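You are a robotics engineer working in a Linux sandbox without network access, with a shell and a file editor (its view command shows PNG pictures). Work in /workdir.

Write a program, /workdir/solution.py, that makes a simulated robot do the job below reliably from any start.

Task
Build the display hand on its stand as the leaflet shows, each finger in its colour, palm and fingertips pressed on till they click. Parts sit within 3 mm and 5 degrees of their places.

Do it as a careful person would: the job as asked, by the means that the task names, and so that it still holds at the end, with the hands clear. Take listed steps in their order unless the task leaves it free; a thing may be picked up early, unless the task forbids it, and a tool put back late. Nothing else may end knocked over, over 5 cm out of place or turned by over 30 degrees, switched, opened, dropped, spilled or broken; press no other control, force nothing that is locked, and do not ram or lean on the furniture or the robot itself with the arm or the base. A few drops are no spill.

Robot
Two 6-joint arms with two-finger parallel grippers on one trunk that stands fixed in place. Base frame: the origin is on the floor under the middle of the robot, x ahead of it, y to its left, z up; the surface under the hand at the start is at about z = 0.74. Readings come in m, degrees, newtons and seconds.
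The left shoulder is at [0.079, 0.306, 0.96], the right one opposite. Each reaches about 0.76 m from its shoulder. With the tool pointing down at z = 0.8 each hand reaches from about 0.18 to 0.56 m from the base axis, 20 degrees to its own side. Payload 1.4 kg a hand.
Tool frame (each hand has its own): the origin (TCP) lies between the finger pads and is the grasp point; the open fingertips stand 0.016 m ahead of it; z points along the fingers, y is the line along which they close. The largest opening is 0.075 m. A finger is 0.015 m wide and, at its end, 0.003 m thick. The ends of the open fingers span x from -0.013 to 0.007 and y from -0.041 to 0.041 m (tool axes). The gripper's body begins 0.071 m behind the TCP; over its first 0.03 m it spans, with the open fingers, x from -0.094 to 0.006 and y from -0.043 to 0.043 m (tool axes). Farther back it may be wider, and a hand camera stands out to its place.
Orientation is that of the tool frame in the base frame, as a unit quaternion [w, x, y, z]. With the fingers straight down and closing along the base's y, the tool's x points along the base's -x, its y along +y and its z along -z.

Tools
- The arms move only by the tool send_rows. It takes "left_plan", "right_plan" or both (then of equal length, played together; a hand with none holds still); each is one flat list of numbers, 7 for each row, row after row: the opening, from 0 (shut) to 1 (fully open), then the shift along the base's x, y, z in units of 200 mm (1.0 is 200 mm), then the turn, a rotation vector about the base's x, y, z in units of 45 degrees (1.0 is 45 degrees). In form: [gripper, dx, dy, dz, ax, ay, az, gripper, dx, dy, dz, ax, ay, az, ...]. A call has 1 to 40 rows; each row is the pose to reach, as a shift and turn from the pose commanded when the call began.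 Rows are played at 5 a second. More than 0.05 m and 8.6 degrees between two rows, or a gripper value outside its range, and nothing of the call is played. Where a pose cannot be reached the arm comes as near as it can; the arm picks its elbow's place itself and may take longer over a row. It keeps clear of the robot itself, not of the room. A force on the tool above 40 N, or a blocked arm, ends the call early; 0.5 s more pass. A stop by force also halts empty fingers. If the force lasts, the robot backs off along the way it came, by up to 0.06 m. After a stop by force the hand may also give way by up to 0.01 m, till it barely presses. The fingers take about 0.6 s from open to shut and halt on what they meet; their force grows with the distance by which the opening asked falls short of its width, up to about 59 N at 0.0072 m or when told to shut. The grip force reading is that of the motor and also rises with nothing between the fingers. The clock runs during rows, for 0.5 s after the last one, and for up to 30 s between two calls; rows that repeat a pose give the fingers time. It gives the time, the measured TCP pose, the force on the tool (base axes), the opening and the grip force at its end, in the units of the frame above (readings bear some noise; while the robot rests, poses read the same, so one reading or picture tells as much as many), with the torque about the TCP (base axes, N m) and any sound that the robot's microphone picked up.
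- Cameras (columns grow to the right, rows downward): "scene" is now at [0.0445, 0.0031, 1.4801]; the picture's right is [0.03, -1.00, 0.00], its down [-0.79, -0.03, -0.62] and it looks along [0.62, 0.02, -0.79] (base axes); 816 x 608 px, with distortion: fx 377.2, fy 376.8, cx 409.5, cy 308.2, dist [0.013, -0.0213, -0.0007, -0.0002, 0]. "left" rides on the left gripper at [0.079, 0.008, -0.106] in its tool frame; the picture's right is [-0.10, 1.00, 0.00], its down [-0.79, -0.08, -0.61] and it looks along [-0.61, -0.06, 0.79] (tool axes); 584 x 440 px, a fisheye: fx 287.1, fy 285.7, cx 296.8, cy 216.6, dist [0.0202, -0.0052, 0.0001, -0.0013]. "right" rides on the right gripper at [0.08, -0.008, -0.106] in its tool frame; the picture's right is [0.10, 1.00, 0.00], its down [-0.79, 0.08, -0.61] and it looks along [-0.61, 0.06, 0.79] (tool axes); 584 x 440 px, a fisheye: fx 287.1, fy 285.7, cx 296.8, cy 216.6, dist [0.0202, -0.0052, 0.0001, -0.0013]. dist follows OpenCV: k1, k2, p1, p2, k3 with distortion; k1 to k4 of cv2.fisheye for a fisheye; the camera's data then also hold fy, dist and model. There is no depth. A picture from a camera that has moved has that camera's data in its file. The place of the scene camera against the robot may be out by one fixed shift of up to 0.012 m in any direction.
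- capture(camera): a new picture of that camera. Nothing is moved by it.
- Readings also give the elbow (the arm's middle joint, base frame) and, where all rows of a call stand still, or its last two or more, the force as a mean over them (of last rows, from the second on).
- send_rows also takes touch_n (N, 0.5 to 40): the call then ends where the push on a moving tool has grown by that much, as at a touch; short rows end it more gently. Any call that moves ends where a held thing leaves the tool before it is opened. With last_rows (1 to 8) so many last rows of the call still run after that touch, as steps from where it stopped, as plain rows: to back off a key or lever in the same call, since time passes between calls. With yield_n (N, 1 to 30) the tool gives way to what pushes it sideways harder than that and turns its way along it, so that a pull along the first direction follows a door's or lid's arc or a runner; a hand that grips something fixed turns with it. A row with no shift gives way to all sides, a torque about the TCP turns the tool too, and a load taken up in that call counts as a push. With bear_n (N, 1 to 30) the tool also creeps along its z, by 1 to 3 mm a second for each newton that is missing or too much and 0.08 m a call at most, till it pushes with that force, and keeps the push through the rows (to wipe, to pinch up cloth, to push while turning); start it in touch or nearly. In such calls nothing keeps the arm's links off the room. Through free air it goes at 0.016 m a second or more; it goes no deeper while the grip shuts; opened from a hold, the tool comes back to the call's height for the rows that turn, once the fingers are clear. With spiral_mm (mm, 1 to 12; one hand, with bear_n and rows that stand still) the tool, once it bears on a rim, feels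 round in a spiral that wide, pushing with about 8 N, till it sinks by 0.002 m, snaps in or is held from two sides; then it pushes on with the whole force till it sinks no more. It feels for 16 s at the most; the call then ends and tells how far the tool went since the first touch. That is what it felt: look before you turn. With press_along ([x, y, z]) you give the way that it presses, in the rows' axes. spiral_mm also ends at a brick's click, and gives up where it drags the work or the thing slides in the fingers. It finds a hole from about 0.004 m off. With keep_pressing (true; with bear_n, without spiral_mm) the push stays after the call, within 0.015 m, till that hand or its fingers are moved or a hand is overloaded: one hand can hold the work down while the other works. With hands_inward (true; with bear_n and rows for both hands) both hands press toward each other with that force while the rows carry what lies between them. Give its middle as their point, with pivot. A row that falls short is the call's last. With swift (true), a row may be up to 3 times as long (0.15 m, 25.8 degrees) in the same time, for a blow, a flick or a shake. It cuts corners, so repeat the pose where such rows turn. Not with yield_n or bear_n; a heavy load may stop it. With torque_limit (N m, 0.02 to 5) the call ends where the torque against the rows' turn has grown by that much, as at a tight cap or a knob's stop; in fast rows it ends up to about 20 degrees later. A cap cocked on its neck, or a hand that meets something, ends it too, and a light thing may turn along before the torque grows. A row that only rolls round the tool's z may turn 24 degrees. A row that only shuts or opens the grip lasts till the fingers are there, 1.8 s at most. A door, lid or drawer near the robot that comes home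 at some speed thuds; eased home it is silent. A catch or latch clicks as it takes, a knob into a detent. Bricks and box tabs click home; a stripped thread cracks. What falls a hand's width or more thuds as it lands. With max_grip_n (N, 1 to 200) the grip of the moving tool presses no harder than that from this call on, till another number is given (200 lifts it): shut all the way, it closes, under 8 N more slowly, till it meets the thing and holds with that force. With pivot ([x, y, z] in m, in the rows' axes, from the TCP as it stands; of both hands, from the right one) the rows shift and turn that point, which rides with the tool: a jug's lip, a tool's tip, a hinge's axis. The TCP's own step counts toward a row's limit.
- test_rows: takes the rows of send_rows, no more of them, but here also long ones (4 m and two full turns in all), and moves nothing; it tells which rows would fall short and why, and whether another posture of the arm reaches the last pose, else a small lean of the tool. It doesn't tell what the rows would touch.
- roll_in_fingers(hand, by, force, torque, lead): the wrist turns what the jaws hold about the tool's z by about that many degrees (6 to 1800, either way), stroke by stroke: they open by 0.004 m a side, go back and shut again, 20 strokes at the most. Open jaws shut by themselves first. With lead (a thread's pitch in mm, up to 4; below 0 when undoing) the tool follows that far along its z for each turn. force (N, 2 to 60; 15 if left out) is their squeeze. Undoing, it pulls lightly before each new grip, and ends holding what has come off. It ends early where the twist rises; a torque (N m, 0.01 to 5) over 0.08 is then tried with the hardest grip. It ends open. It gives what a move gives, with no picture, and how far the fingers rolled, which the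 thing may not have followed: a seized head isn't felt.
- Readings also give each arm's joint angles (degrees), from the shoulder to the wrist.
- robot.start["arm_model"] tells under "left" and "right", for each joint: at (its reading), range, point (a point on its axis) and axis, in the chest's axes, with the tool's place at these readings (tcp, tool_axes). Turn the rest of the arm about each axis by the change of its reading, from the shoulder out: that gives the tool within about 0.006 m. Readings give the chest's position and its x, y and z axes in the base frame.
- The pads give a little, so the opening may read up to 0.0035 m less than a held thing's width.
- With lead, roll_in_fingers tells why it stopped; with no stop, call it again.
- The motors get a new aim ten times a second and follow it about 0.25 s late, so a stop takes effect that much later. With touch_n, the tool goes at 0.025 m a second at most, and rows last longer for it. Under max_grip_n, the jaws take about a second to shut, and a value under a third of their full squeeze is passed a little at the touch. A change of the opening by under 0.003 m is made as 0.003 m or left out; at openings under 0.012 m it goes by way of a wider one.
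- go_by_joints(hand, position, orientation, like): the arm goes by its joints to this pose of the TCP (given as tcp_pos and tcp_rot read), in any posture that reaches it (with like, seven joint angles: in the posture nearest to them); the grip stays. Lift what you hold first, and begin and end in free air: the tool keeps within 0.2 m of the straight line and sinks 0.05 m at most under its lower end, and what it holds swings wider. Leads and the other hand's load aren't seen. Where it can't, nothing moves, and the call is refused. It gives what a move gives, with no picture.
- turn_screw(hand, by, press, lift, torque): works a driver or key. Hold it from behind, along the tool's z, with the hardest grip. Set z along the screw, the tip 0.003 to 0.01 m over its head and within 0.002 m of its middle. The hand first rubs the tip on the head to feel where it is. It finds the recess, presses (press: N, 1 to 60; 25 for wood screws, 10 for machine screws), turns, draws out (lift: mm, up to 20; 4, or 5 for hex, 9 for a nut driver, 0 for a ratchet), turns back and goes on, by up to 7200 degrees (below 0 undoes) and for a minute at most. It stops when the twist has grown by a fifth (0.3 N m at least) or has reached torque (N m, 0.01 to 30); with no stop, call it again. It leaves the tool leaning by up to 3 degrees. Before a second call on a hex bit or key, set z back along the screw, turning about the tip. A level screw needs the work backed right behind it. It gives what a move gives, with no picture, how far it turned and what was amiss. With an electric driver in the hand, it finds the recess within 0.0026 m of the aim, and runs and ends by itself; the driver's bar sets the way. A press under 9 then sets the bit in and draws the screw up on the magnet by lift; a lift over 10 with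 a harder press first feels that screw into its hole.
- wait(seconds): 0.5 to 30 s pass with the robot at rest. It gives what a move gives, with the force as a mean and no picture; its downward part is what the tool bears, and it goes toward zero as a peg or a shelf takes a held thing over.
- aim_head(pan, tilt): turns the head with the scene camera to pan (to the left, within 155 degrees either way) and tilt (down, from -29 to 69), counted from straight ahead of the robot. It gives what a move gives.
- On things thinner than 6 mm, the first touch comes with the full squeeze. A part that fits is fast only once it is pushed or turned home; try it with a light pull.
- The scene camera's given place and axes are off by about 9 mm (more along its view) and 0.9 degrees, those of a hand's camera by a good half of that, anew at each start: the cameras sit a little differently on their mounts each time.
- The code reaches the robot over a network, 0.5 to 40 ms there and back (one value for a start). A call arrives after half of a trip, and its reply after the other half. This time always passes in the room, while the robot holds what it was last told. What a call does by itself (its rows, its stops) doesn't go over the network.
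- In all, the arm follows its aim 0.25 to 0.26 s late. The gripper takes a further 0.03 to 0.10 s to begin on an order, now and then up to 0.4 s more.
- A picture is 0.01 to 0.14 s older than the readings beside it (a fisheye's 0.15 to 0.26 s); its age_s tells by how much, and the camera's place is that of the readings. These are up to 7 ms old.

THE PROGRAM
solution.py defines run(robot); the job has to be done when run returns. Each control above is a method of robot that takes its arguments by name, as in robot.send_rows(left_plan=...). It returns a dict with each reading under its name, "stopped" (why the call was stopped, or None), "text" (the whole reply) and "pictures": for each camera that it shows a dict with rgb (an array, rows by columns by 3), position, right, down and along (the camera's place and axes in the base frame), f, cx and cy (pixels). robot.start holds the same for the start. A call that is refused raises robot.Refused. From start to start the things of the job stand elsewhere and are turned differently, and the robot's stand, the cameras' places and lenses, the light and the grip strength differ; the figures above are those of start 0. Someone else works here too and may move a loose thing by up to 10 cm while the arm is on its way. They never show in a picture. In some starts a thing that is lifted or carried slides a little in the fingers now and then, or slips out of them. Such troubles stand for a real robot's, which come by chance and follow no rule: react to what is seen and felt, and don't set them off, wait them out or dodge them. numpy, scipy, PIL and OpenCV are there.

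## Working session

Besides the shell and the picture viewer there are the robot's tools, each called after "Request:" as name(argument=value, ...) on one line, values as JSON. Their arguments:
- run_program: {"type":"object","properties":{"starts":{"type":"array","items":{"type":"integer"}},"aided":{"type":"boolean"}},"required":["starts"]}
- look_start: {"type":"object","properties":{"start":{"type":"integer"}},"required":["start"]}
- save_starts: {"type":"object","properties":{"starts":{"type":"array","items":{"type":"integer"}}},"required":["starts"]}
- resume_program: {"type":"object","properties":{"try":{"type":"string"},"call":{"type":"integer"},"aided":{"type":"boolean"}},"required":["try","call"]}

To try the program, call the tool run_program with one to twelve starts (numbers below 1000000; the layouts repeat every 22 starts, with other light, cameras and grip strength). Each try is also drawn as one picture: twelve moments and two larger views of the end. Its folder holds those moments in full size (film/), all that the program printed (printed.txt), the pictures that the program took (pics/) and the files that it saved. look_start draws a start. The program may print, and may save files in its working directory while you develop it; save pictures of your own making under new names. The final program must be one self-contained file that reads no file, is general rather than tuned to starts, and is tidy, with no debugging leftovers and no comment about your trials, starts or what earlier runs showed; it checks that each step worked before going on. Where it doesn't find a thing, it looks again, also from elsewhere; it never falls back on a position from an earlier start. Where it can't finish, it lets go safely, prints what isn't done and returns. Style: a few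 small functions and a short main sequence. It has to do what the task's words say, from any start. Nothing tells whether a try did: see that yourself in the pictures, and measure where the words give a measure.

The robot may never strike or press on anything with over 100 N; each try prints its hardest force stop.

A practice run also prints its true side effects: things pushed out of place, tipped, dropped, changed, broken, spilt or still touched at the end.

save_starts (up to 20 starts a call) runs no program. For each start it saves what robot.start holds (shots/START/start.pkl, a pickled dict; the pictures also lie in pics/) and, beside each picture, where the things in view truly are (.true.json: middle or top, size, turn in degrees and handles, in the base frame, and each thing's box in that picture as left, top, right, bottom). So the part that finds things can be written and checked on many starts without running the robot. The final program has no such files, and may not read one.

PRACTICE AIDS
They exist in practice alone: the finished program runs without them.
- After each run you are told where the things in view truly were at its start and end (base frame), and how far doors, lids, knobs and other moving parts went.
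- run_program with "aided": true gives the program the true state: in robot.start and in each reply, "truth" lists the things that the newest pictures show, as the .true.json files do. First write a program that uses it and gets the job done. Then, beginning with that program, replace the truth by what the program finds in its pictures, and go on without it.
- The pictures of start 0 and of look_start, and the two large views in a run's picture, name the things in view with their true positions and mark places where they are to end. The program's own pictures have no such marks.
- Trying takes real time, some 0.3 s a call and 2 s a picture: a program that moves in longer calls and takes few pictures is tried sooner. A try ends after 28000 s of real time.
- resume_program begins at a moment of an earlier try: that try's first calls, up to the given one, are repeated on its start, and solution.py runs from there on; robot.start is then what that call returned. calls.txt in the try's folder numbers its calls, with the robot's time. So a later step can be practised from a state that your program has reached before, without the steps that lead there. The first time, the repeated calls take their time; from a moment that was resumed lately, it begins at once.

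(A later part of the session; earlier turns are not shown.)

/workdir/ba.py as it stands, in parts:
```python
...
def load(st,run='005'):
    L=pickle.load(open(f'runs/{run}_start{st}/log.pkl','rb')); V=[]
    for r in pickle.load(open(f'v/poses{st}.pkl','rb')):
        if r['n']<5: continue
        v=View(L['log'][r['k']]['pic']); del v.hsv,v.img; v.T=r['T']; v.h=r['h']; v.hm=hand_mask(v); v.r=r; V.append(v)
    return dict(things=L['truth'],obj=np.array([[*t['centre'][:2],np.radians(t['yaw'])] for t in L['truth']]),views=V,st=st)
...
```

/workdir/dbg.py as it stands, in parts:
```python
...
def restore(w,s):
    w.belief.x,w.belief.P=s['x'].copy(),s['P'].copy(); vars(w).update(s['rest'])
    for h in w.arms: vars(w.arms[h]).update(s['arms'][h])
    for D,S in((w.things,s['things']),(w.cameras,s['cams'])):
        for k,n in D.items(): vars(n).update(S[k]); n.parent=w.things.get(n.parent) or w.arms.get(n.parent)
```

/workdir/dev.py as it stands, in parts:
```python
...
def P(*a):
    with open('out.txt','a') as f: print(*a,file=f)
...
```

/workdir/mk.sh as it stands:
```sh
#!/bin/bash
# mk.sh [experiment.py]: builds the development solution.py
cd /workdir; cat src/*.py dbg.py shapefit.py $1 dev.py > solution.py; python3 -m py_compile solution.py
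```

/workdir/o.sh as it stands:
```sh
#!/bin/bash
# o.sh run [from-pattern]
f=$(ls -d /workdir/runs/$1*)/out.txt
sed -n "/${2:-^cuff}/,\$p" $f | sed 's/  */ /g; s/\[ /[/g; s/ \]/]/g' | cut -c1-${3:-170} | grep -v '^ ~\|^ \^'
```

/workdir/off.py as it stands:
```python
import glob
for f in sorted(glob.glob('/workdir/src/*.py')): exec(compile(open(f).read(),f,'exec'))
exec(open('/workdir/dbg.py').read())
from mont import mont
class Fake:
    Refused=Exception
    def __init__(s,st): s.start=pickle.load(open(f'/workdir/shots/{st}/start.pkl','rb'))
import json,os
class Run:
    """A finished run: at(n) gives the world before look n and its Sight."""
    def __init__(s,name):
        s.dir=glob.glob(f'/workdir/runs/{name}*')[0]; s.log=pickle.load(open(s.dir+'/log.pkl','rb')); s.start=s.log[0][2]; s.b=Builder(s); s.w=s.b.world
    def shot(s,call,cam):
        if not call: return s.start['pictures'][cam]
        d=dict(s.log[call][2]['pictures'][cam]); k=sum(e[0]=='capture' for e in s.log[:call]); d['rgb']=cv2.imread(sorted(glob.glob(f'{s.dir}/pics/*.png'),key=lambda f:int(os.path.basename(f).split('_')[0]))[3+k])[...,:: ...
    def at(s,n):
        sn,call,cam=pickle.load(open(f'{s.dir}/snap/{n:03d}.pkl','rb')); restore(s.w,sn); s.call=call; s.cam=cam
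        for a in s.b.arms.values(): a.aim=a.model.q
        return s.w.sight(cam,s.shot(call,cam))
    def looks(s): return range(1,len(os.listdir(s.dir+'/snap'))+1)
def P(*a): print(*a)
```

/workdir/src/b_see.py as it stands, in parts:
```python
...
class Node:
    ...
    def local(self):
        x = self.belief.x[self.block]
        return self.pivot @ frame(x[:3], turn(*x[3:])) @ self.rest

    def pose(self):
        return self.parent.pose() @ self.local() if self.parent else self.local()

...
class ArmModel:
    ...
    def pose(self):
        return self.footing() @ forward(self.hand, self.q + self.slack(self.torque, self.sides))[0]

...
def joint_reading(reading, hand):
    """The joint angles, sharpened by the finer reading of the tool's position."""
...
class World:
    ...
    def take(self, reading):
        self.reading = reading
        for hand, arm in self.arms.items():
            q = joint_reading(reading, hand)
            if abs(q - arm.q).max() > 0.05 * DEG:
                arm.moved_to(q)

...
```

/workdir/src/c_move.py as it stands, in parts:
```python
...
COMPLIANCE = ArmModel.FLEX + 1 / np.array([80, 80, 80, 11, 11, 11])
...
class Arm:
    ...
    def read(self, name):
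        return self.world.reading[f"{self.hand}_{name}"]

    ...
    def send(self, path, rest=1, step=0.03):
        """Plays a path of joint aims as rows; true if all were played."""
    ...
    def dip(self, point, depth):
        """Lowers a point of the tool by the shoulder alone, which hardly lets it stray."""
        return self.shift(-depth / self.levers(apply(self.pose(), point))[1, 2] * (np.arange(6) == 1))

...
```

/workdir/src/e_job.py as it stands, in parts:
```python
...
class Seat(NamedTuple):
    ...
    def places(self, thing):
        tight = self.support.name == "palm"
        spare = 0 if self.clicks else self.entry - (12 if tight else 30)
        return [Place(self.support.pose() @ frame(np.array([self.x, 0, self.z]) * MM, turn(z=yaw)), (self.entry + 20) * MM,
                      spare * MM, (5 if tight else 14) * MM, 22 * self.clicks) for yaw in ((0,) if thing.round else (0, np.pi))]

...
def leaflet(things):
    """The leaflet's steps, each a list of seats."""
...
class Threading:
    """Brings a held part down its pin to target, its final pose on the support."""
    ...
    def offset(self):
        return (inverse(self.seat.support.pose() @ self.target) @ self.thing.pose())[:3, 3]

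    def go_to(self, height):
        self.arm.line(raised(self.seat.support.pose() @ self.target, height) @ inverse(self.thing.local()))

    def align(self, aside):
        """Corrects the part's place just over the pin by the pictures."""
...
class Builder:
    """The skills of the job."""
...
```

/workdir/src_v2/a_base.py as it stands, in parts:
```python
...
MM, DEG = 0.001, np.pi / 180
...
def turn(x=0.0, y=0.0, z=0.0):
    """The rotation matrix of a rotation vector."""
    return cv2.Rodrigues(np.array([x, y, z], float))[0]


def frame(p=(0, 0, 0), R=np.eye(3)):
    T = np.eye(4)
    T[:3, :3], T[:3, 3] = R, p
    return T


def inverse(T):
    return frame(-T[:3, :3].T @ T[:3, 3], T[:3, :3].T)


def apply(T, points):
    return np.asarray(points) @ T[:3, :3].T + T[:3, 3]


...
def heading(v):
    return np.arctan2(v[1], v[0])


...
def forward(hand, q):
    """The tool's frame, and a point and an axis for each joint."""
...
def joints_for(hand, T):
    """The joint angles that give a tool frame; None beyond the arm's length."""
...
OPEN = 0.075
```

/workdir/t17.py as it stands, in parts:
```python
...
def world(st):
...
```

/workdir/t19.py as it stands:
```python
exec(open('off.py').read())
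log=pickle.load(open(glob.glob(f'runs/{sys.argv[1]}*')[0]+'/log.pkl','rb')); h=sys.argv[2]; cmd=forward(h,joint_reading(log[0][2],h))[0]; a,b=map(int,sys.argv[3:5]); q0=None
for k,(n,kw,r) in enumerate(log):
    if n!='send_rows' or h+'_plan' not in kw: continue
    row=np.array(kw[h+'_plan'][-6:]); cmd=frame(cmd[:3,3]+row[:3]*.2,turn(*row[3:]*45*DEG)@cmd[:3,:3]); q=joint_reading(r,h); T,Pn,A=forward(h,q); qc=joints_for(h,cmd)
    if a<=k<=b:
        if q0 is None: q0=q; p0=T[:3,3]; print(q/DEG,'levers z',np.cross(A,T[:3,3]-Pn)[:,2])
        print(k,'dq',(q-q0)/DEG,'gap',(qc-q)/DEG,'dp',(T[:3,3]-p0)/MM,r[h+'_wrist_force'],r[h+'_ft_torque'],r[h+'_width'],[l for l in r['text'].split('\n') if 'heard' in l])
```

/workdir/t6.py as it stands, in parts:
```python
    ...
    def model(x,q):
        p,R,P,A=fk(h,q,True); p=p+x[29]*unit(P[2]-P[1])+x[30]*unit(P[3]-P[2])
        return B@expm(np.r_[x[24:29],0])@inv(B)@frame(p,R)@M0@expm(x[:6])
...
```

```bash
cd /workdir && ls -t | head -40; ls -t exp* e[0-9]* 2>/dev/null | head; cat dbg.py | head -70
```

```text
t36.py
att.txt
t35.py
runs
__pycache__
solution.py
t23.py
s.sh
dev.py
t34.py
src_v2
t33.py
t32.py
t31.py
t30.py
body.pkl
t29.py
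t28.py
e30.py
t27.py
t26.py
ed.py
t25.py
e4.py
t24.py
dbg.py
src_v1
t22.py
v
t21.py
t20.py
t18.py
t19.py
o.sh
e3.py
off.py
e2.py
src
t17.py
t16.py
e30.py
e4.py
e3.py
e2.py
e1.py
exp_head.py
import pickle,time,sys
np.set_printoptions(precision=2,suppress=True,linewidth=200)
def draw(s,scale=1.5):
    im=cv2.resize(np.clip(s.picture.rgb[...,::-1]*255,0,255).astype(np.uint8),None,fx=scale,fy=scale,interpolation=cv2.INTER_CUBIC)
    so=s.solids_in_view()
    for t in s.things:
        if not t.known: continue
        X,uv,n,sh=s.contour(t,s.relative(t)[0],so)
        c=(0,0,255) if t.lost else (0,255,255) if t in s.fits else (255,0,255)
        for u in uv: cv2.circle(im,tuple(map(int,np.round((u+.5)*scale-.5))),0,c,-1)
        if len(uv): cv2.putText(im,'%.2f'%s.fits.get(t,0),(int(uv[:,0].max()*scale)+2,int(uv[:,1].mean()*scale)),0,.35,c,1)
    return im
HCOL={.034:'long orange segment',.031:'long red segment',.018:'short red segment',.036:'long yellow segment',.022:'short yellow segment',.032:'long green segment',.019:'short green segment',.025:'long purple segment',.015:'short purple segment'}
def true_map(truth,w):
    out={}
    for t in truth:
        n=t['name']; c=np.array(t['centre'])
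        if 'segment' in n: n=HCOL.get(t['size'][2])
        if n=='hand stand': n='stand'
        if n=='fingertip':
            c2=[x for x in w.things.values() if x.colour=='blue' and x.known]
            n=min(c2,key=lambda x:np.linalg.norm(x.middle()-c)).name if c2 else None
        if n in w.things: out[n]=t
    return out
def centre(t):
    P=np.vstack([s.corners for s in t.solids]); return apply(t.pose(),(P.min(0)+P.max(0))/2)
def compare(truth,w):
    m={n:t for n,t in true_map(truth,w).items() if w.things[n].known}
    A=np.array([centre(w.things[n]) for n in m]); B=np.array([t['centre'] for t in m.values()])
    ok=np.linalg.norm(A-B-np.median(A-B,0),axis=1)<.025
    a,b=A[ok,:2]-A[ok,:2].mean(0),B[ok,:2]-B[ok,:2].mean(0); th=np.arctan2((a[:,0]*b[:,1]-a[:,1]*b[:,0]).sum(),(a*b).sum())
    G=frame(np.r_[B[ok,:2].mean(0),0],turn(z=th))@frame(np.r_[-A[ok,:2].mean(0),0]); e=(apply(G,A)-B)/MM; out={}
    for (n,t),x in zip(m.items(),e):
        T=G@w.things[n].pose(); y=None
        if n in('stand','palm'): y=wrap(heading(T[:3,0])-t['yaw']*DEG,np.pi if n=='stand' else 2*np.pi)/DEG
        if 'tip' in n: y=wrap(heading(T[:3,2])-t['yaw']*DEG)/DEG if abs(T[2,2])<.5 else 999
        out[n]=(x,y)
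    return out,G
def zoom(s,t,scale=4,T=None,pad=14):
    X,uv,n,sh=s.contour(t,s.relative(t)[0] if T is None else T,s.solids_in_view()); o=s.picture.edges(t.colour,uv,n,2)
    a=np.maximum(uv.min(0)-pad,0).astype(int); b=(uv.max(0)+pad).astype(int)
    im=cv2.resize(np.clip(s.picture.rgb[a[1]:b[1],a[0]:b[0],::-1]**.7*255,0,255).astype(np.uint8),None,fx=scale,fy=scale,interpolation=cv2.INTER_CUBIC)
    P=lambda u:tuple(map(int,np.round((u-a+.5)*scale-.5)))
    for u,m,e in zip(uv,n,o):
        if np.isnan(e): cv2.circle(im,P(u),1,(0,0,255),-1)
        else: cv2.line(im,P(u),P(u+m*e*5),(0,255,0)); cv2.circle(im,P(u),0,(255,255,255),-1)
    return im
def snap(w):
    pn=lambda p:None if p is None else p.name if isinstance(p,Thing) else p.hand
    node=lambda n:{k:(pn(v) if k=='parent' else v) for k,v in vars(n).items() if k not in('belief','solids','skin','failures')}
    return dict(x=w.belief.x.copy(),P=w.belief.P.copy(),things={k:node(t) for k,t in w.things.items()},cams={k:node(t) for k,t in w.cameras.items()},arms={h:{k:v for k,v in vars(a).items() if k!='belief'} for h,a in w.arms.items()},
        rest={k:(v if k!='reading' else {a:b for a,b in v.items() if a!='pictures'}) for k,v in vars(w).items() if k not in('robot','belief','things','cameras','arms')})
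def restore(w,s):
    w.belief.x,w.belief.P=s['x'].copy(),s['P'].copy(); vars(w).update(s['rest'])
    for h in w.arms: vars(w.arms[h]).update(s['arms'][h])
    for D,S in((w.things,s['things']),(w.cameras,s['cams'])):
        for k,n in D.items(): vars(n).update(S[k]); n.parent=w.things.get(n.parent) or w.arms.get(n.parent)
```

```bash
cd /workdir && cat e30.py; echo ------; cat e4.py; echo -----; cat exp_head.py; echo ----; cat e3.py | head -40
```

```text
def EXPERIMENT(robot):
    import re
    b=Builder(robot); b.use(None); rng=np.random.default_rng(int(1000*robot.start['left_tcp_pos'][0])); out=[]
    for h,N in (('left',500),('right',200)):
        a=b.arms[h]; a.follow([np.radians([30*SIDE[h],10,90,70,0,0])],.045); q0=a.aim; S=forward(h,q0)[0]
        def test(qs):
            rows=[]
            for q in qs: E=forward(h,q)[0]; rows+=[0.5,*(E-S)[:3,3]/.2,*rotvec(E@inverse(S))/(45*DEG)]
            try: t=robot.r.test_rows(**{h+'_plan':[float(x) for x in rows]})['text']
            except robot.Refused as e: return None,'refused '+str(e)
            m=re.search(r'\(row (\d+)',t); return (int(m.group(1))-1 if m else None),t
        n=0
        while n<N:
            q=rng.uniform(LOWEST+3*DEG,HIGHEST-3*DEG); E=forward(h,q)[0]
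            if not(.75<E[2,3]<1.02 and .15<E[0,3]<.5 and E[2,2]<.3 and height_over_table(E)>0 and abs(E[2,1])<.5): continue
            n+=1; qs=np.linspace(q0,q,41)[1:]; k,t=test(qs); hit=None
            if k is not None and 'body' in t and k>1:
                q2=np.vstack([np.linspace(q0,qs[k-2],25)[1:],np.linspace(qs[k-2],qs[k],17)[1:]]); k2,t2=test(q2)
                hit=q2[k2] if k2 is not None else qs[k]
            out.append((h,q0,q,k,hit,t))
        a.park()
    pickle.dump(out,open('self.pkl','wb'))
------
def EXPERIMENT(robot):
    h='right'; r=robot.start; qa=joint_reading(r,h); aim=qa+np.radians([.16,.66,-.07,.2,.23,.04]); t=r['t']
    def go(qs):
        nonlocal aim,t
        S=forward(h,aim)[0]; rows=[]
        for q in qs: E=forward(h,q)[0]; rows+=[0,*(E-S)[:3,3]/.2,*rotvec(E@inverse(S))/(45*DEG)]
        r=robot.r.send_rows(right_plan=[float(x) for x in rows]); qq=joint_reading(r,h); aim=qq if r['stopped'] else q
        P('dt %.2f'%(r['t']-t),len(qs),'gap',(q-qq)/DEG,'dp',(forward(h,qq)[0]-T)[:3,3]/MM,r[h+'_wrist_force'],r[h+'_ft_torque'][1],r['stopped'],'SNAP' if 'heard' in r['text'] else '')
        t=r['t']; return r
    T,Pn,A=forward(h,qa); lev=np.cross(A,apply(T,GRIP_POINT)-Pn)[:,2]
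    give=-(ArmModel.FLEX+1/np.array([80,80,80,11,11,11]))*lev
    for F in (10,12,14,16,18,20,22):
        fs=np.r_[np.arange(4,F+.1,2),F,np.arange(F-3,1,-3),1]; P(F)
        r=go([qa+f*give for f in fs])
        if 'heard' in r['text']: break
    h='left'; S=tool_reading(r,h); rng=np.random.default_rng(0); out=[]
    while len(out)<500:
        q=np.radians([rng.uniform(-70,70),rng.uniform(-45,30),rng.uniform(125,172),rng.uniform(-85,85),rng.uniform(-85,85),rng.uniform(-115,115)])
        E=forward(h,q)[0]
        if not(.75<E[2,3]<1.0 and E[0,3]>.17 and E[2,2]<.3): continue
        t=robot.r.test_rows(left_plan=[float(x) for x in [1,*(E-S)[:3,3]/.2,*rotvec(E@inverse(S))/(45*DEG)]])['text']; out.append((q,t))
    pickle.dump(out,open('self.pkl','wb'))
-----
import pickle,time
LOG=[]
def P(*a): print(*a,file=open('out.txt','a'))
np.set_printoptions(precision=2,suppress=True,linewidth=200)
class Arm:
    def __init__(s,robot,h): s.robot=robot;s.h=h;s.r=robot.start;s.p,s.R=pose(s.r,h);s.g=1.
    def go(s,p=None,R=None,g=None,hold=1,step=0.035,tag='',**kw):
        p=s.p if p is None else np.array(p,float); R=s.R if R is None else R; s.g=g=s.g if g is None else g
        d=p-s.p; rv=Rot.from_matrix(R@s.R.T).as_rotvec(degrees=True)
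        n=int(max(1,np.ceil(np.linalg.norm(d)/step),np.ceil(np.linalg.norm(rv)/7)))
        rows=[]
        for k in list(range(1,n+1))+[n]*hold: rows+=[g,*(d*k/n/0.2),*(rv*k/n/45)]
        s.r=s.robot.send_rows(**{s.h+'_plan':[float(v) for v in rows]},**kw)
        s.p,s.R=p,R
        LOG.append(dict(tag=tag,h=s.h,cmd=(p,R),read={x:y for x,y in s.r.items() if x not in('pictures',)}))
        extra=[l for l in s.r['text'].split('\n') if not l.startswith(('t:','left_','right_','chest','head')) and 'joints allow' not in l]
        if tag or extra: P(tag,s.h,'t',s.r['t'],'at',pose(s.r,s.h)[0]*1000,'cmd',p*1000,'F',s.r[s.h+'_wrist_force'],'w',s.r[s.h+'_width'],s.r[s.h+'_finger_force'],s.r['stopped'],extra)
        if s.r['stopped'] or 'out of reach' in s.r['text']: s.p,s.R=pose(s.r,s.h)
    def q(s): return ik(s.h,*pose(s.r,s.h))
    def cap(s,tag='',cam=None):
        cam=cam or s.h; r=s.robot.capture(camera=cam); LOG.append(dict(tag=tag,cam=cam,pic=r['pictures'][cam],read={x:y for x,y in s.r.items() if x not in('pictures',)},truth=r.get('truth')))
        return r
----
def EXPERIMENT(robot):
    VERB[0]=0
    w=World(robot); a=Arm(robot,w,'right'); w.look('scene')
    q0=np.radians([0,50,55,68,3,-60]); a.travel(q0); base=a.aim.copy()
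    steps=[(0,.9,-.9,0,0,0),(0,1.3,0,0,0,0),(0,-1,1,0,0,0),(0,0,-1,0,0,0),(0,0,0,1,0,0),(0,1,-2,1,0,0),(0,0,1.5,0,0,0),(0,0,0,-1,0,0),(1,0,0,0,0,0),(0,0,0,0,1,0),(0,0,0,0,0,1),(0,-5,0,0,0,0),(0,5,0,0,0,0),(0,-5,0,0,0,0),(0,2,0,0,0,0),(0,2,0,0,0,0)]
    q=base
    for d in [(0,)*6]+steps:
        q=q+np.radians(d); T=forward('right',q)[0]; x,y,z,s=Rotation.from_matrix(T[:3,:3]).as_quat(); t=w.reading['t']
        like=np.insert(q/DEG+(0,0,0,0,90,0),2,0)
        try: w.take(robot.go_by_joints(hand='right',position=[float(v) for v in T[:3,3]],orientation=[float(v) for v in (s,x,y,z)],like=[float(v) for v in like]))
        except robot.Refused as e: P('refused',e); continue
        P(d,(q-joint_reading(w.reading,'right'))/DEG,'%.1f'%(w.reading['t']-t))
```

```bash
cd /workdir && python3 t19.py 023_start12 left 228 268 | cut -c1-230; ./o.sh 023_start12 'MOVE long purple segment l40' 150 | sed -n 22,75p
```

```text
[-48.7   61.41  56.59  21.88  -3.7   -6.7 ] levers z [-0.   -0.6  -0.37 -0.12 -0.   -0.  ]
228 dq [0. 0. 0. 0. 0. 0.] gap [ 0.01 -0.46 -0.37  0.16 -0.   -0.07] dp [0. 0. 0.] [-0.8, 0.0, -1.0] [-0.03, -0.03, 0.03] 0.0192 []
229 dq [ 23.52 -25.08  12.52  15.11  -3.6   -2.3 ] gap [ 0.17  0.55 -0.24 -0.18 -0.03  0.17] dp [ 83.1  243.37 136.31] [-0.1, 0.0, -0.2] [0.02, 0.05, -0.03] 0.0192 []
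231 dq [ 23.71 -26.37  17.51   9.3   -2.8   -1.6 ] gap [ 0.24 -0.6   0.23 -0.81  0.27  0.24] dp [ 84.98 242.49 127.71] [1.1, -0.9, 0.2] [0.02, 0.03, 0.03] 0.0192 []
233 dq [ 23.77 -26.33  17.5    9.01  -2.59  -1.1 ] gap [ 0.11 -0.33  0.14 -0.99  0.06  0.39] dp [ 86.03 242.39 127.87] [0.2, -0.4, -0.3] [-0.04, 0.02, 0.03] 0.0192 []
235 dq [ 23.7  -25.96  17.74   8.52  -2.7   -0.8 ] gap [ 0.16  0.99 -0.16 -0.28  0.25 -0.04] dp [ 86.6  241.98 124.02] [0.1, 0.8, 2.2] [-0.04, 0.05, -0.04] 0.0192 []
236 dq [ 23.42 -27.92  22.14   3.86  -3.2   -1.5 ] gap [-0.17  1.03  0.87 -1.53 -0.36 -0.31] dp [ 85.33 240.7  123.38] [-0.9, 0.6, 4.9] [-0.04, 0.06, -0.03] 0.0192 []
237 dq [ 23.28 -27.12  18.98   7.29  -3.5   -1.9 ] gap [-0.03  0.26 -0.51  0.14 -0.05  0.13] dp [ 85.49 239.8  129.38] [-5.2, 2.9, -1.9] [-0.05, -0.03, -0.02] 0.0192 []
239 dq [ 23.34 -27.06  18.62   7.    -3.41  -2.5 ] gap [-0.05  0.17  0.06 -0.73 -0.02 -0.08] dp [ 87.77 238.57 131.72] [-1.2, 0.9, 0.2] [0.01, -0.03, -0.01] 0.0192 []
240 dq [ 23.38 -27.06  18.61   7.53  -3.3   -2.2 ] gap [-0.05  0.18  0.06 -0.35 -0.02  0.31] dp [ 86.17 239.66 130.65] [-1.1, 0.5, -0.3] [-0.01, -0.01, 0.06] 0.0192 []
242 dq [ 23.43 -27.08  18.63   7.52  -3.11  -1.4 ] gap [-0.04  0.21  0.01 -0.07 -0.09  0.41] dp [ 86.22 240.16 130.7 ] [-0.4, 0.0, -0.2] [0.01, -0.01, 0.0] 0.0192 []
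244 dq [ 23.37 -26.39  18.63   7.53  -3.19  -1.  ] gap [ 0.06  0.99 -0.   -0.23  0.13 -0.12] dp [ 85.94 240.29 124.4 ] [-2.1, 0.7, 1.7] [-0.06, 0.0, 0.04] 0.0192 []
245 dq [ 23.12 -28.56  23.49   2.32  -3.81  -1.6 ] gap [-0.02  0.97  1.14 -1.8   0.01 -0.13] dp [ 84.84 239.65 123.85] [-1.1, 1.4, 4.9] [0.02, 0.02, -0.05] 0.0192 []
246 dq [ 23.34 -28.09  20.68   5.08  -3.81  -1.3 ] gap [ 0.19  0.46 -0.49  0.25  0.03  0.16] dp [ 87.35 241.08 132.  ] [-6.8, 2.9, -1.5] [-0.01, -0.06, -0.02] 0.0192 []
248 dq [ 23.42 -28.09  20.61   5.6   -3.81  -0.8 ] gap [ 0.07 -0.33 -0.21  0.27  0.13  0.43] dp [ 86.29 242.77 131.3 ] [-4.4, 0.5, -1.9] [0.0, -0.04, -0.01] 0.0192 []
250 dq [ 23.4  -27.23  20.6    5.61  -3.7   -0.8 ] gap [ 0.08  0.93 -0.13 -0.14  0.08  0.3 ] dp [ 85.83 242.47 123.47] [-2.5, 1.3, 0.9] [-0.02, -0.02, 0.02] 0.0192 []
251 dq [ 23.42 -27.19  20.7    5.4   -3.68  -1.31] gap [ 0.28  1.43  1.62 -2.63  0.58 -0.41] dp [ 86.11 242.04 122.9 ] [-2.7, 0.7, 6.7] [0.03, 0.03, -0.01] 0.0192 []
252 dq [ 23.52 -27.11  18.61   7.02  -3.51  -1.6 ] gap [ 0.21  0.61 -0.6   0.01  0.42 -0.1 ] dp [ 88.72 241.06 132.28] [-2.1, 0.9, -1.3] [0.04, -0.03, -0.01] 0.0192 []
254 dq [ 23.6  -26.9   18.35   7.45  -3.2   -2.3 ] gap [ 0.06  0.22  0.02 -0.02  0.04 -0.39] dp [ 88.07 240.65 131.09] [-1.0, 1.1, -0.3] [0.03, -0.02, 0.0] 0.0192 []
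255 dq [ 23.61 -26.91  18.44   7.44  -3.2   -2.3 ] gap [ 0.06  0.21  0.03  0.23  0.13 -0.21] dp [ 87.77 240.85 130.58] [0.4, 0.0, 0.1] [0.0, 0.02, -0.01] 0.0192 []
257 dq [ 23.63 -26.31  18.41   7.62  -3.11  -2.3 ] gap [ 0.03  1.1   0.14 -0.43  0.08 -0.09] dp [ 87.12 241.15 124.88] [-3.5, 1.6, 1.7] [-0.04, 0.0, -0.02] 0.0192 []
258 dq [ 23.26 -27.34  21.17   4.19  -3.39  -1.1 ] gap [-0.02  2.19  1.22 -1.5  -0.3   0.04] dp [ 87.41 239.01 123.77] [1.2, -1.2, 7.4] [0.09, 0.16, -0.03] 0.0189 []
259 dq [ 23.39 -27.2   17.9    8.    -3.5   -1.5 ] gap [-0.11  1.14  0.03 -0.25 -0.19 -0.13] dp [ 87.61 240.29 135.59] [-4.0, 1.7, -0.4] [0.0, 0.0, -0.01] 0.0189 []
261 dq [ 23.37 -27.21  18.13   7.73  -3.49  -0.9 ] gap [-0.02  0.9  -0.07  0.22 -0.01  0.39] dp [ 87.75 240.48 134.79] [-0.4, 0.5, 1.7] [0.0, 0.01, 0.03] 0.0189 []
262 dq [ 23.43 -26.91  18.09   8.2   -3.51  -0.5 ] gap [-0.05  0.46  0.13 -0.04  0.12  0.34] dp [ 86.58 242.07 131.29] [-1.5, -0.1, 0.7] [0.03, -0.01, 0.01] 0.0189 []
263 dq [ 23.51 -26.75  18.12   7.09  -3.4   -0.5 ] gap [-0.08  0.34  0.2  -0.45  0.07 -0.38] dp [ 90.26 240.79 132.03] [-3.2, 2.0, -1.6] [-0.01, -0.06, 0.04] 0.0189 []
264 dq [ 23.44 -26.83  18.28   7.29  -3.41  -1.  ] gap [ 0.05  0.02  0.11  0.14  0.16 -0.34] dp [ 88.69 240.46 131.27] [0.4, -1.3, 0.9] [-0.02, -0.03, 0.0] 0.0189 []
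266 dq [ 23.49 -26.82  18.25   7.85  -3.2   -0.6 ] gap [ 0.01  0.22  0.23 -0.02 -0.01  0.29] dp [ 86.98 241.36 130.08] [2.1, -1.5, 0.3] [-0.03, 0.03, 0.04] 0.0189 []
268 dq [ 23.48 -26.8   18.65   6.55  -3.19   0.1 ] gap [ 0.04  0.34 -0.14 -0.21  0.1   0.28] dp [ 89.88 240.47 130.19] [0.6, -0.2, 0.6] [0.01, 0.04, 0.0] 0.0189 []
 MISS (0, -1.2) [1.19 -2.64 49.69] [1.2, -1.2, 7.4]
 look 81 call 260 l 4 min 0.50 d 1.6 0.22 held 0.50 d[0.21 0. -0.38] [0. 0.35 0.]
 look 82 call 265 l 5 min 0.55 d 0.3 0.06 held 0.55 d[0.15 -0.01 -0.18] [0.03 0.1 -0.06]
 look 83 call 267 l 5 min 0.54 d 0.1 0.02 held 0.54 d[0.13 -0.02 -0.29] [0.04 0.69 -0.06]
 dip [1.89 -0.08 -1.7]
 MISS (1.2, 0) [1.26 -0.82 49.8] [1.6, -1.1, 6.8]
 look 84 call 273 l 5 min 0.46 d 0.7 0.10 held 0.46 d[0.12 -0.02 -0.11] [0.04 0.22 -0.12]
 look 85 call 275 l 5 min 0.47 d 0.1 0.03 held 0.47 d[0.1 -0.01 -0.09] [-0. 0.51 -0.01]
 dip [-0.53 -0.61 -1.26]
 MISS (-1.2, 0) [0.21 -0.73 49.69] [1.8, 0.3, 7.1]
 look 86 call 279 l 5 min 0.57 d 0.6 0.09 held 0.57 d[0.08 0.01 -0.18] [-0.02 -0.24 -0.01]
 dip [1. -0.74 -1.06]
 MISS (0, 0) [1.06 -1.13 49.45] [-2.0, 0.4, 7.3]
 look 87 call 284 l 3 min 0.85 d 0.2 0.05 held 0.89 d[0.08 -0.05 0.46] [-0.1 1.41 -0.07]
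 look 88 call 288 l 3 min 0.75 d 4.0 0.02
 NOW long purple segment [0.47 -0.16 0.75] [0. 0. 1.] 
 true long purple segment [479. -164. 752.] yaw 109.0 tilt 0 z [740. 765.] | est-true [-9.26 6.56 0.55] tilt 0.0
MOVE long purple segment r50 seat 36 cost 0.2 0.5 h 32 from [0.47 -0.16] call 288
 look 89 call 292 r 11 min 0.46 d 2.9 0.17
 look 90 call 294 r 12 min 0.45 d 0.5 0.11
 took width 0.0196
 look 91 call 299 r 4 min 0.65 d 1.7 0.27 held 0.65 d[0.21 -0.02 -0.56] [-0.02 0.42 0.06]
 look 92 call 301 r 4 min 0.48 d 0.4 0.14 held 0.48 d[0.13 -0.01 -0.41] [0.01 -0.03 -0.02]
 look 93 call 304 r 4 min 0.48 d 0.3 0.03 held 0.48 d[0.49 0.01 -1.1] [-0.12 -0.87 0.12]
 look 94 call 306 r 4 min 0.56 d 0.2 0.04 held 0.56 d[0.01 -0.03 -0.09] [0.08 -0.3 -0.13]
 dip [0.04 -0.06 -0.62]
 MISS (0, 0) [0.35 0.21 48.76] [-7.4, -6.1, 4.0]
 look 95 call 310 r 3 min 0.54 d 0.9 0.09 held 0.54 d[0.05 -0.02 0.17] [0.11 1.09 -0.13]
 look 96 call 313 r 4 min 0.67 d 0.1 0.05 held 0.67 d[0.02 -0.02 0.21] [0.15 0.72 -0.13]
 dip [-0.26 -0.27 -1.54]
 MISS (0, 0) [-0.19 0.21 49.2] [0.8, 0.7, 4.0]
 look 97 call 317 r 3 min 0.60 d 0.3 0.04 held 0.60 d[-0.12 0.01 0.01] [0.01 -0.27 0.14]
 look 98 call 322 r 3 min 0.67 d 0.3 0.09 held 0.67 d[0. -0. -0.] [0.05 -0.25 0.07]
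 look 99 call 324 r 4 min 0.64 d 0.3 0.05 held 0.64 d[-0.12 -0. 0.04] [0.01 -0.57 0.02]
 dip [-0.59 0.97 -1.44]
 MISS (0, 1.2) [0.1 0.7 48.47] [-4.9, -3.3, 4.4]
 look 100 call 328 r 4 min 0.62 d 0.7 0.10 held 0.62 d[-0.08 -0. 0.07] [0.03 -0.55 0.02]
 look 101 call 330 r 4 min 0.61 d 0.4 0.05 held 0.61 d[-0.04 -0. 0.01] [0.02 -0.43 0.03]
 dip [0.16 -0.65 -0.82]
 MISS (0, -1.2) [0.68 -0.46 49.21] [0.3, 1.3, 6.8]
 look 102 call 334 r 4 min 0.55 d 0.6 0.05 held 0.55 d[0.08 -0. -0.15] [0.01 0.6 -0.]
 look 103 call 337 r 4 min 0.64 d 0.5 0.07 held 0.64 d[0.06 0. -0.06] [-0. -0.09 0.02]
 dip [3.01 1.29 -0.08]
 MISS (1.2, 0) [5.49 3.56 51.45] [2.2, 1.6, 2.4]
 look 104 call 341 r 3 min 0.65 d 1.1 0.14 held 0.65 d[0.14 0. 0.05] [0.01 0.71 -0.02]
 dip [-2.11 0.23 -3.61]
 in (-1.2, 0) [-1.72 0.26 31.53] [0.0, -1.6, -0.4]
 look 105 call 347 r 1 min 0.96 d 1.4 0.24
 SEATED long purple segment [0. 0. -0.] call 347
 true long purple segment [563. 82. 875.] yaw 104.0 tilt 0 z [863. 888.] | est-true [-12.04 7.48 0.12] tilt 0.4
 look 106 call 349 r 10 min 0.52 d 1.3 0.18
 seen [] z [35.07 69.27 69.27 69.36 69.66] fit [0.81 0.85 0.82 0.7 0.97]
MOVE short red segment l-30 seat -36 cost 0.5 0.5 h 0 from [0.23 0.42] call 349
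 look 107 call 352 l 2 min 0.82 d 1.1 0.25
```

```bash
cd /workdir && grep -l spiral -r --include=*.py . | head; grep -l spiral runs/*/calls.txt | head; ls runs | tr '\n' ' '
```

```text
003_start2 004_start0 005_start0 005_start13 005_start19 006_start0 007_start0 008_start0 009_start0 010_start0 011_start0 012_start0 013_start0 014_start0 015_start0 016_start0 017_start0 017_start1 017_start2 017_start3 018_start0 019_start0 020_start0 021_start14 021_start21 021_start3 021_start4 021_start5 021_start6 021_start7 021_start8 022_start0 022_start1 023_start10 023_start11 023_start12 023_start13 023_start14 023_start21 023_start3 023_start4 023_start7 023_start9 
```

```bash
cd /workdir && cat > res.py <<'EOF'
def resumed(robot,run,look,call=None):
    """Builder in the state of a finished run just before its look number `look`."""
    import glob
    d=glob.glob(f'/workdir/runs/{run}')[0]; log=pickle.load(open(d+'/log.pkl','rb')); now=robot.start
    robot.start=log[0][2]; v=VERB[0]; b=Builder(robot); robot.start=now
    sn,c,cam=pickle.load(open(f'{d}/snap/{look:03d}.pkl','rb')); restore(b.world,sn); call=call or c
    for h,a in b.arms.items():
        cmd=forward(h,joint_reading(log[0][2],h))[0]
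        for n,kw,r in log[1:call+1]:
            if n=='send_rows' and h+'_plan' in kw:
                row=np.array(kw[h+'_plan'][-6:]); a.opening=kw[h+'_plan'][-7]*OPEN
                cmd=frame(cmd[:3,3]+row[:3]*.2,turn(*row[3:]*45*DEG)@cmd[:3,:3])
                if r['stopped']: cmd=forward(h,joint_reading(r,h))[0]
        a.aim=joints_for(h,cmd); a.load=next((t for t in b.things.values() if t.parent is a.model),None); a.span=now[h+'_width']
    b.world.take(now); robot.n=call
    b.area=ConvexHull([t['centre'][:2] for t in log[0][2]['truth']]).equations if log[0][2].get('truth') else None
    return b
def threading_of(b):
    arm=next(a for a in b.arms.values() if a.load); t=arm.load
    seats=[s for s in sum(leaflet(b.things),[]) if t.name.startswith(s.part)]
    seat=min(seats,key=lambda s:np.linalg.norm((s.places(t)[0].T-t.pose())[:2,3])); L=inverse(seat.support.pose())@t.pose()
    target=frame(np.array([seat.x,0,seat.z])*MM,turn(z=heading(L[:3,0])))
    return Threading(arm,seat,target)
EOF
cat > e40.py <<'EOF'
exec(open('/workdir/res.py').read())
def EXPERIMENT(robot):
    b=resumed(robot,'023_start12',73); th=threading_of(b); a=th.arm; h=a.hand; globals()['THR']=th
    def show(tag): P(tag,th.offset()/MM-(0,0,th.seat.entry),a.read('wrist_force'))
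    def force(q,F):
        T,points,axes=forward(h,q); return q+COMPLIANCE*(np.cross(axes,apply(T,th.thing.local()[:3,3])-points)@F)
    for down,side,aside in ((2.5,1.2,(0,0)),(2.5,1.2,(0,0)),(1.5,1,(0,0)),(2.5,1.2,(1.5,0)),(2.5,1.2,(-1.5,0)),(2.5,1.2,(0,1.5)),(2.5,1.2,(0,-1.5))):
        P('---',down,side,aside)
        th.go_to(th.entry+7*MM); th.align(aside); a.dip(th.thing.local()[:3,3],th.offset()[2]-th.entry+5*MM)
        q=a.model.q
        for k in range(9):
            a.send([force(q,np.array([side*np.cos(k*np.pi/2)*(k>0),side*np.sin(k*np.pi/2),-down]))],0); show(f'  w{k}')
            if th.offset()[2]<th.entry-7*MM: break
        a.send([force(a.model.q,np.zeros(3))],0)
EOF
./mk.sh e40.py
```

```text
(no output)
```

Request:
resume_program(try="023_start12", call=234, aided=true)

```text
start 12: the program ran to its end; ended at 379 s after 74 calls; force stops 0; side effects: hand purple0 is still touched; picture: runs/024_start12/film.png
truly, at the start (base frame, m): hand stand middle [0.527, 0.083, 0.777], turned 178.0 degrees; cuff middle [0.417, 0.22, 0.752], turned 95.0 degrees; wrist ring middle [0.332, 0.283, 0.747], turned -110.0 degrees; long finger segment middle [0.43, 0.386, 0.757], turned 48.0 degrees; long finger segment middle [0.401, -0.221, 0.755], turned 42.0 degrees; short finger segment middle [0.245, 0.412, 0.749], turned -99.0 degrees; long finger segment middle [0.356, -0.295, 0.758], turned 45.0 degrees; short finger segment middle [0.475, 0.283, 0.751], turned -75.0 degrees; long finger segment middle [0.319, 0.415, 0.756], turned 67.0 degrees; short finger segment middle [0.588, -0.112, 0.749], turned -96.0 degrees; long finger segment middle [0.476, -0.161, 0.752], turned 103.0 degrees; short finger segment middle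 [0.405, 0.122, 0.747], turned 87.0 degrees; palm middle [0.473, -0.052, 0.809], turned -64.0 degrees; fingertip middle [0.406, 0.051, 0.749], turned -165.0 degrees; fingertip middle [0.308, -0.178, 0.749], turned 70.0 degrees; fingertip middle [0.293, 0.124, 0.749], turned 125.0 degrees
truly, at the end (base frame, m): hand stand middle [0.527, 0.083, 0.777], turned 178.0 degrees; cuff middle [0.526, 0.083, 0.766], turned 82.0 degrees; wrist ring middle [0.527, 0.083, 0.785], turned -104.0 degrees; long finger segment middle [0.465, 0.085, 0.845], turned 29.0 degrees; long finger segment middle [0.49, 0.084, 0.878], turned 70.0 degrees; short finger segment middle [0.245, 0.412, 0.749], turned -99.0 degrees; long finger segment middle [0.515, 0.083, 0.881], turned 107.0 degrees; short finger segment middle [0.475, 0.283, 0.751], turned -75.0 degrees; long finger segment middle [0.538, 0.082, 0.879], turned -20.0 degrees; short finger segment middle [0.588, -0.112, 0.749], turned -96.0 degrees; long finger segment middle [0.562, 0.082, 0.917], turned 129.0 degrees; short finger segment middle [0.405, 0.122, 0.747], turned 87.0 degrees; palm middle [0.514, 0.083, 0.862], turned -2.0 degrees; fingertip middle [0.406, 0.051, 0.749], turned -165.0 degrees; fingertip middle [0.308, -0.178, 0.749], turned 70.0 degrees; fingertip middle [0.293, 0.124, 0.749], turned 125.0 degrees
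```

```bash
cd /workdir && grep -v look runs/024_start12/out.txt | sed 's/  */ /g'
```

```text
--- 2.5 1.2 (0, 0)
 dip [-1.11 1.22 -2.91]
 w0 [-1.52 1.46 -6.51] [2.2, -0.7, 1.0]
 w1 [-0.49 2.53 -6.94] [6.4, -3.8, 2.3]
 w2 [-2.19 1.09 -7.72] [-0.5, -0.2, 1.0]
--- 2.5 1.2 (0, 0)
 dip [-0.22 0.17 -1.79]
 w0 [-1.63 1.49 -6.88] [-4.4, 1.8, 0.0]
 w1 [ 0.15 3.06 -7.87] [-2.2, -0.3, -1.3]
--- 1.5 1 (0, 0)
 dip [-0.56 0.1 -1.64]
 w0 [-1.53 1.32 -3.93] [3.2, -1.0, 1.1]
 w1 [-0.12 2.53 -3.92] [2.6, -0.2, 0.4]
 w2 [-1.87 1.31 -4.05] [5.3, -1.7, 1.5]
 w3 [-2.2 0.3 -4.62] [-2.3, 1.5, -0.8]
 w4 [-0.12 1.54 -4.59] [1.0, -1.3, 0.2]
 w5 [-0.52 2.28 -5.87] [7.6, -3.6, 2.1]
 w6 [-2.28 1.26 -6.37] [2.3, -0.5, 0.5]
 w7 [-2.62 0.21 -6.42] [-2.8, 2.3, -0.9]
 w8 [-1.03 1.46 -5.89] [2.3, 0.0, -0.2]
--- 2.5 1.2 (1.5, 0)
 dip [ 0.79 0.84 -1.72]
 w0 [-1.27 1.49 -5.39] [3.4, -0.7, 1.8]
 w1 [ 0.33 2.82 -6.76] [1.1, -1.6, 0.6]
 w2 [-1.88 1.34 -7.89] [-1.6, 0.6, 0.0]
--- 2.5 1.2 (-1.5, 0)
 dip [-1.03 0.67 -1.79]
 w0 [-1.95 1.52 -5.37] [1.5, -0.1, 0.9]
 w1 [-0.21 3.08 -7.24] [-1.9, 1.1, -0.1]
--- 2.5 1.2 (0, 1.5)
 dip [ 0.21 1.72 -1.61]
 w0 [-1.01 2.06 -3.58] [5.3, -3.6, 1.7]
 w1 [ 0.15 3.53 -5.94] [-0.9, -1.3, 1.5]
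 w2 [-1.68 1.96 -6.92] [-2.2, 1.5, -0.5]
 w3 [-2.43 0.64 -8.13] [5.6, -2.1, 2.0]
--- 2.5 1.2 (0, -1.5)
 dip [ 0.16 -1.48 -0.17]
 w0 [-1.12 0.23 -1.48] [2.9, -0.5, 1.2]
 w1 [ 0.05 2.7 -4.82] [2.2, -1.7, 2.6]
 w2 [-1.96 1.27 -5.84] [3.8, -0.9, 1.2]
 w3 [-2.15 0.11 -7.66] [5.4, -1.5, 2.5]
END ['short red segment', 'short yellow segment', 'short green segment', 'short purple segment', 'fingertip 1', 'fingertip 2', 'fingertip 3', 'fingertip 4', 'fingertip 5']
```

```bash
cd /workdir && cat runs/023*/out.txt | grep 'click' | sort | uniq -c; ./o.sh 023_start11 'MOVE fingertip' 140 | grep -v 'heard' | head -120
```

```text
     41    click False pushes 4
     41    click True pushes 2
     11    click True pushes 3
      8    click True pushes 4
MOVE fingertip 3 r140/60 stop[0.34 0.04]lying cost 2.1 1.3 h 0 from [0.22 0.1] call 32
 look 14 call 34 r 3 min 0.79 d 1.3 0.16
 look 15 call 36 r 3 min 0.54 d 1.2 0.13
 took width 0.0221
 look 16 call 40 r 9 min 0.46 d 1.2 0.26 held 0.46 d[-0.84 -0.13 0.76] [-0.38 -0.04 0.23]
 look 17 call 44 r 9 min 0.74 d 0.6 0.09
 NOW fingertip 3 [0.34 0.04 0.75] [-0.74 0.67 0.] 
 true fingertip 3 [336. 57. 748.] yaw 54.0 tilt 93 z [737. 760.] | est-true [-0.43 -13.55 0.87] tilt 90.0
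MOVE cuff l0 seat 0 cost 0.3 0.1 h 0 from [0.57 0.22] call 44
 look 18 call 48 l 3 min 0.78 d 0.7 0.08
 look 19 call 50 l 3 min 0.77 d 1.0 0.08
 took width 0.0514
 look 20 call 54 l 12 min 0.72 d 2.2 0.24 held 0.82 d[0.44 -0.54 -0.03] [0.38 0.04 -0.31]
 look 21 call 56 l 11 min 0.81 d 0.3 0.10 held 0.86 d[-0. -0.03 -0.] [0.01 0.04 -0.14]
 look 22 call 58 l 12 min 0.86 d 0.5 0.10 held 0.86 d[-0.01 -0. -0.01] [-0.04 -0.03 -0.14]
 look 23 call 60 l 12 min 0.83 d 0.2 0.03 held 0.84 d[0.01 -0. -0.02] [-0.03 0.02 -0.1]
 dip [0.95 1.06 -5.81]
 in (0, 0) [0.88 0.37 0.15] [0.1, -0.3, 1.5]
 look 24 call 66 l 11 min 0.79 d 0.7 0.10
 SEATED cuff [-0.13 0.32 -0.44] call 66
 true cuff [388. 220. 766.] yaw 98.0 tilt 0 z [754. 778.] | est-true [1.11 -12.69 -0.36] tilt 0.1
 look 25 call 68 l 12 min 0.75 d 0.5 0.20
 seen [] z [13.78] fit [0.75]
MOVE wrist ring l0 seat 0 cost 0.5 0.0 h 0 from [0.37 -0.14] call 68
 look 26 call 70 l 11 min 0.74 d 2.3 0.24
 look 27 call 72 l 11 min 0.58 d 4.2 0.49
 took width 0.0365
 look 28 call 80 l 12 min 0.60 d 0.2 0.21 held 0.95 d[-0.27 -0.34 -1.05] [0.24 0.46 0.09]
 look 29 call 82 l 11 min 0.64 d 0.7 0.16 held 0.88 d[0.04 -0.03 -0.1] [0. -0.01 0.03]
 look 30 call 84 l 12 min 0.67 d 0.0 0.05 held 0.95 d[0.16 -0.01 -0.15] [0.03 0.42 -0.05]
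 dip [-1.62 -0.74 -5.88]
 in (0, 0) [-0.31 -0.11 -0.17] [0.4, 0.2, 1.1]
 look 31 call 90 l 12 min 0.65 d 0.3 0.18
 SEATED wrist ring [-0.29 0.2 -0.48] call 90
 true wrist ring [389. 220. 785.] yaw 74.0 tilt 0 z [778. 792.] | est-true [0.24 -13. -0.39] tilt 0.0
 look 32 call 92 l 12 min 0.67 d 0.6 0.18
 seen [] z [37.6] fit [0.83]
MOVE palm r50 seat 0 cost 0.4 0.3 h 0 from [0.6 -0.19] call 92
 look 33 call 95 r 7 min 0.70 d 1.0 0.12
 look 34 call 97 r 7 min 0.83 d 1.1 0.09
 took width 0.005
 look 35 call 102 r 3 min 0.81 d 0.8 0.14 held 0.81 d[0.02 0.7 -0.68] [-0.09 0.33 0.17]
 look 36 call 104 r 2 min 0.81 d 0.1 0.01 held 0.81 d[-0.01 0.01 -0.22] [0.01 0.12 -0.05]
 look 37 call 105 s 6 min 0.80 d 0.0 0.00
 look 38 call 107 r 2 min 0.80 d 0.2 0.04 held 0.80 d[-0.19 0.1 0.4] [-0.01 -0.21 0.02]
 look 39 call 108 s 6 min 0.79 d 0.0 0.00
 dip [0.04 -0.69 -6.41]
 click True pushes 3
 in (0, 0) [-1.74 -0.14 0.72] [1.6, 4.1, 0.2]
 look 40 call 117 r 2 min 0.74 d 1.3 0.15
 SEATED palm [0.16 0.18 1.17] call 117
 true palm [391. 233. 862.] yaw -98.0 tilt 0 z [793. 931.] | est-true [0.54 -12.77 0.22] tilt 0.4
 look 41 call 121 l 11 min 0.56 d 0.3 0.21
 seen [] z [52.86] fit [0.56]
MOVE long orange segment l10 seat -62 cost 0.0 0.2 h 14 from [0.51 0.04] call 121
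 look 42 call 123 l 9 min 0.86 d 1.0 0.12
 look 43 call 125 l 9 min 0.73 d 0.5 0.07
 took width 0.0187
 look 44 call 129 l 6 min 0.77 d 1.3 0.26 held 0.90 d[0.17 -0.51 -0.16] [0.49 -0.31 -0.19]
 look 45 call 131 l 7 min 0.79 d 0.1 0.05 held 0.94 d[-0. -0. 0.01] [-0.05 0.11 -0.05]
 look 46 call 133 l 6 min 0.79 d 0.3 0.06 held 0.93 d[-0. 0.01 0.02] [-0.04 0.05 -0.04]
 dip [-0.01 0.91 -6.55]
 in (0, 0) [0.68 1.03 14.12] [-0.8, -0.4, 0.5]
 look 47 call 139 l 6 min 0.67 d 1.0 0.18
 SEATED long orange segment [-0.01 -0. 0.24] call 139
 true long orange segment [397. 281. 846.] yaw 1.0 tilt 0 z [829. 863.] | est-true [1.01 -11.75 -0.83] tilt 0.2
MOVE long red segment l50 seat -36 cost 1.1 0.4 h 0 from [0.23 -0.34] call 139
 look 48 call 142 l 1 min 0.91 d 1.8 0.23
 look 49 call 144 l 1 min 0.81 d 0.8 0.11
 took width 0.0197
 look 50 call 149 l 8 min 0.71 d 0.9 0.19 held 0.71 d[0.52 -0.47 0.27] [0.42 0.4 -0.44]
 look 51 call 151 l 7 min 0.70 d 0.7 0.15 held 0.70 d[-0.01 -0. 0.11] [-0.01 0.11 0.]
 look 52 call 154 l 6 min 0.71 d 0.5 0.10 held 0.71 d[-0.09 0.01 -0.02] [-0.01 -0.35 0.01]
 look 53 call 156 l 7 min 0.70 d 0.4 0.07 held 0.70 d[0.06 0. -0.02] [-0.01 0.13 0.03]
 dip [-0.4 0.88 -5.73]
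 in (0, 0) [-1.03 -0.75 0.62] [-1.4, 0.7, 2.1]
 look 54 call 162 l 6 min 0.70 d 0.9 0.21
 SEATED long red segment [0.16 -0.02 0.88] call 162
 true long red segment [394. 256. 878.] yaw 47.0 tilt 0 z [863. 894.] | est-true [0.17 -12.99 0.72] tilt 0.0
MOVE long yellow segment l40 seat -12 cost 0.1 0.4 h 30 from [0.54 -0.09] call 162
 look 55 call 164 l 5 min 0.90 d 0.7 0.10
 look 56 call 166 l 5 min 0.73 d 1.5 0.14
 took width 0.0187
 look 57 call 172 l 9 min 0.76 d 0.9 0.17 held 0.90 d[-1.13 -0.21 -0.29] [0.05 -0.63 -0.02]
 look 58 call 174 l 10 min 0.77 d 0.4 0.10 held 0.83 d[0.07 0.01 -0.19] [-0.09 0.08 0.05]
 look 59 call 176 l 9 min 0.76 d 0.3 0.06 held 0.93 d[-0.02 -0.01 0.16] [0.02 0.15 0.03]
 look 60 call 178 l 9 min 0.77 d 0.2 0.05 held 0.91 d[0.03 -0. 0.02] [-0.02 0.18 0.]
 dip [-0.62 -0.53 -6.26]
 in (0, 0) [-0.23 -1.07 29.1] [0.5, -0.4, 0.1]
 look 61 call 184 l 9 min 0.78 d 0.5 0.10
 SEATED long yellow segment [0.04 0.07 0.98] call 184
 true long yellow segment [391. 232. 881.] yaw -169.0 tilt 0 z [863. 899.] | est-true [0.22 -12.69 0.27] tilt 0.1
MOVE long green segment l-10 seat 12 cost 0.0 0.3 h 0 from [0.26 0.16] call 184
 look 62 call 186 l 4 min 0.60 d 2.1 0.45
 look 63 call 188 l 5 min 0.58 d 1.6 0.27
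 took width 0.0192
 look 64 call 193 l 10 min 0.47 d 0.7 0.18 held 0.75 d[-0.24 0.29 -0.86] [-0.8 -0.52 -0.09]
 look 65 call 195 l 10 min 0.51 d 0.4 0.12 held 0.86 d[0.01 -0.04 0.04] [-0.01 0.27 -0.03]
 look 66 call 198 l 10 min 0.57 d 0.4 0.07 held 0.86 d[0.02 -0.03 -0.1] [0.04 -0.03 -0.01]
 dip [-0.24 -0.37 -4.93]
 in (0, 0) [-0.22 -0.25 1.52] [-0.6, 0.7, 1.8]
 look 67 call 204 l 11 min 0.48 d 0.7 0.18
 SEATED long green segment [0.03 -0.08 0.86] call 204
 true long green segment [387. 209. 879.] yaw 37.0 tilt 0 z [863. 895.] | est-true [0.18 -13.4 -1.2] tilt 0.4
MOVE long purple segment l0 seat 36 cost 0.0 0.1 h 0 from [0.26 0.02] call 204
 look 68 call 206 l 4 min 0.65 d 0.3 0.10
 look 69 call 208 l 3 min 0.81 d 0.2 0.03
 took width 0.0187
 look 70 call 212 l 12 min 0.48 d 0.4 0.11 held 0.90 d[-0.16 -0.15 -0.2] [0.21 -0.44 0.01]
 look 71 call 214 l 12 min 0.54 d 0.3 0.17 held 0.94 d[-0.07 -0.01 -0.02] [0.02 -0.32 -0.]
 look 72 call 216 l 12 min 0.57 d 0.4 0.07 held 0.95 d[0.01 -0. -0.06] [0.01 -0.16 -0.02]
 dip [0.64 -0. -2.65]
 in (0, 0) [-0.53 -0.31 0.86] [1.0, -0.2, 3.1]
 look 73 call 222 l 12 min 0.59 d 0.9 0.21
 SEATED long purple segment [0.16 -0.35 0.71] call 222
 true long purple segment [384. 185. 875.] yaw 175.0 tilt 0 z [863. 888.] | est-true [0.05 -13.36 -0.08] tilt 0.2
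 look 74 call 224 l 12 min 0.55 d 0.4 0.09
 seen [] z [35.81 69.92 69.9 69.92 69.78] fit [0.83 0.85 0.75 0.9 0.9]
MOVE short red segment l40 seat -36 cost 0.7 0.3 h 7 from [0.42 -0.21] call 224
 look 75 call 226 l 3 min 0.89 d 0.3 0.07
```

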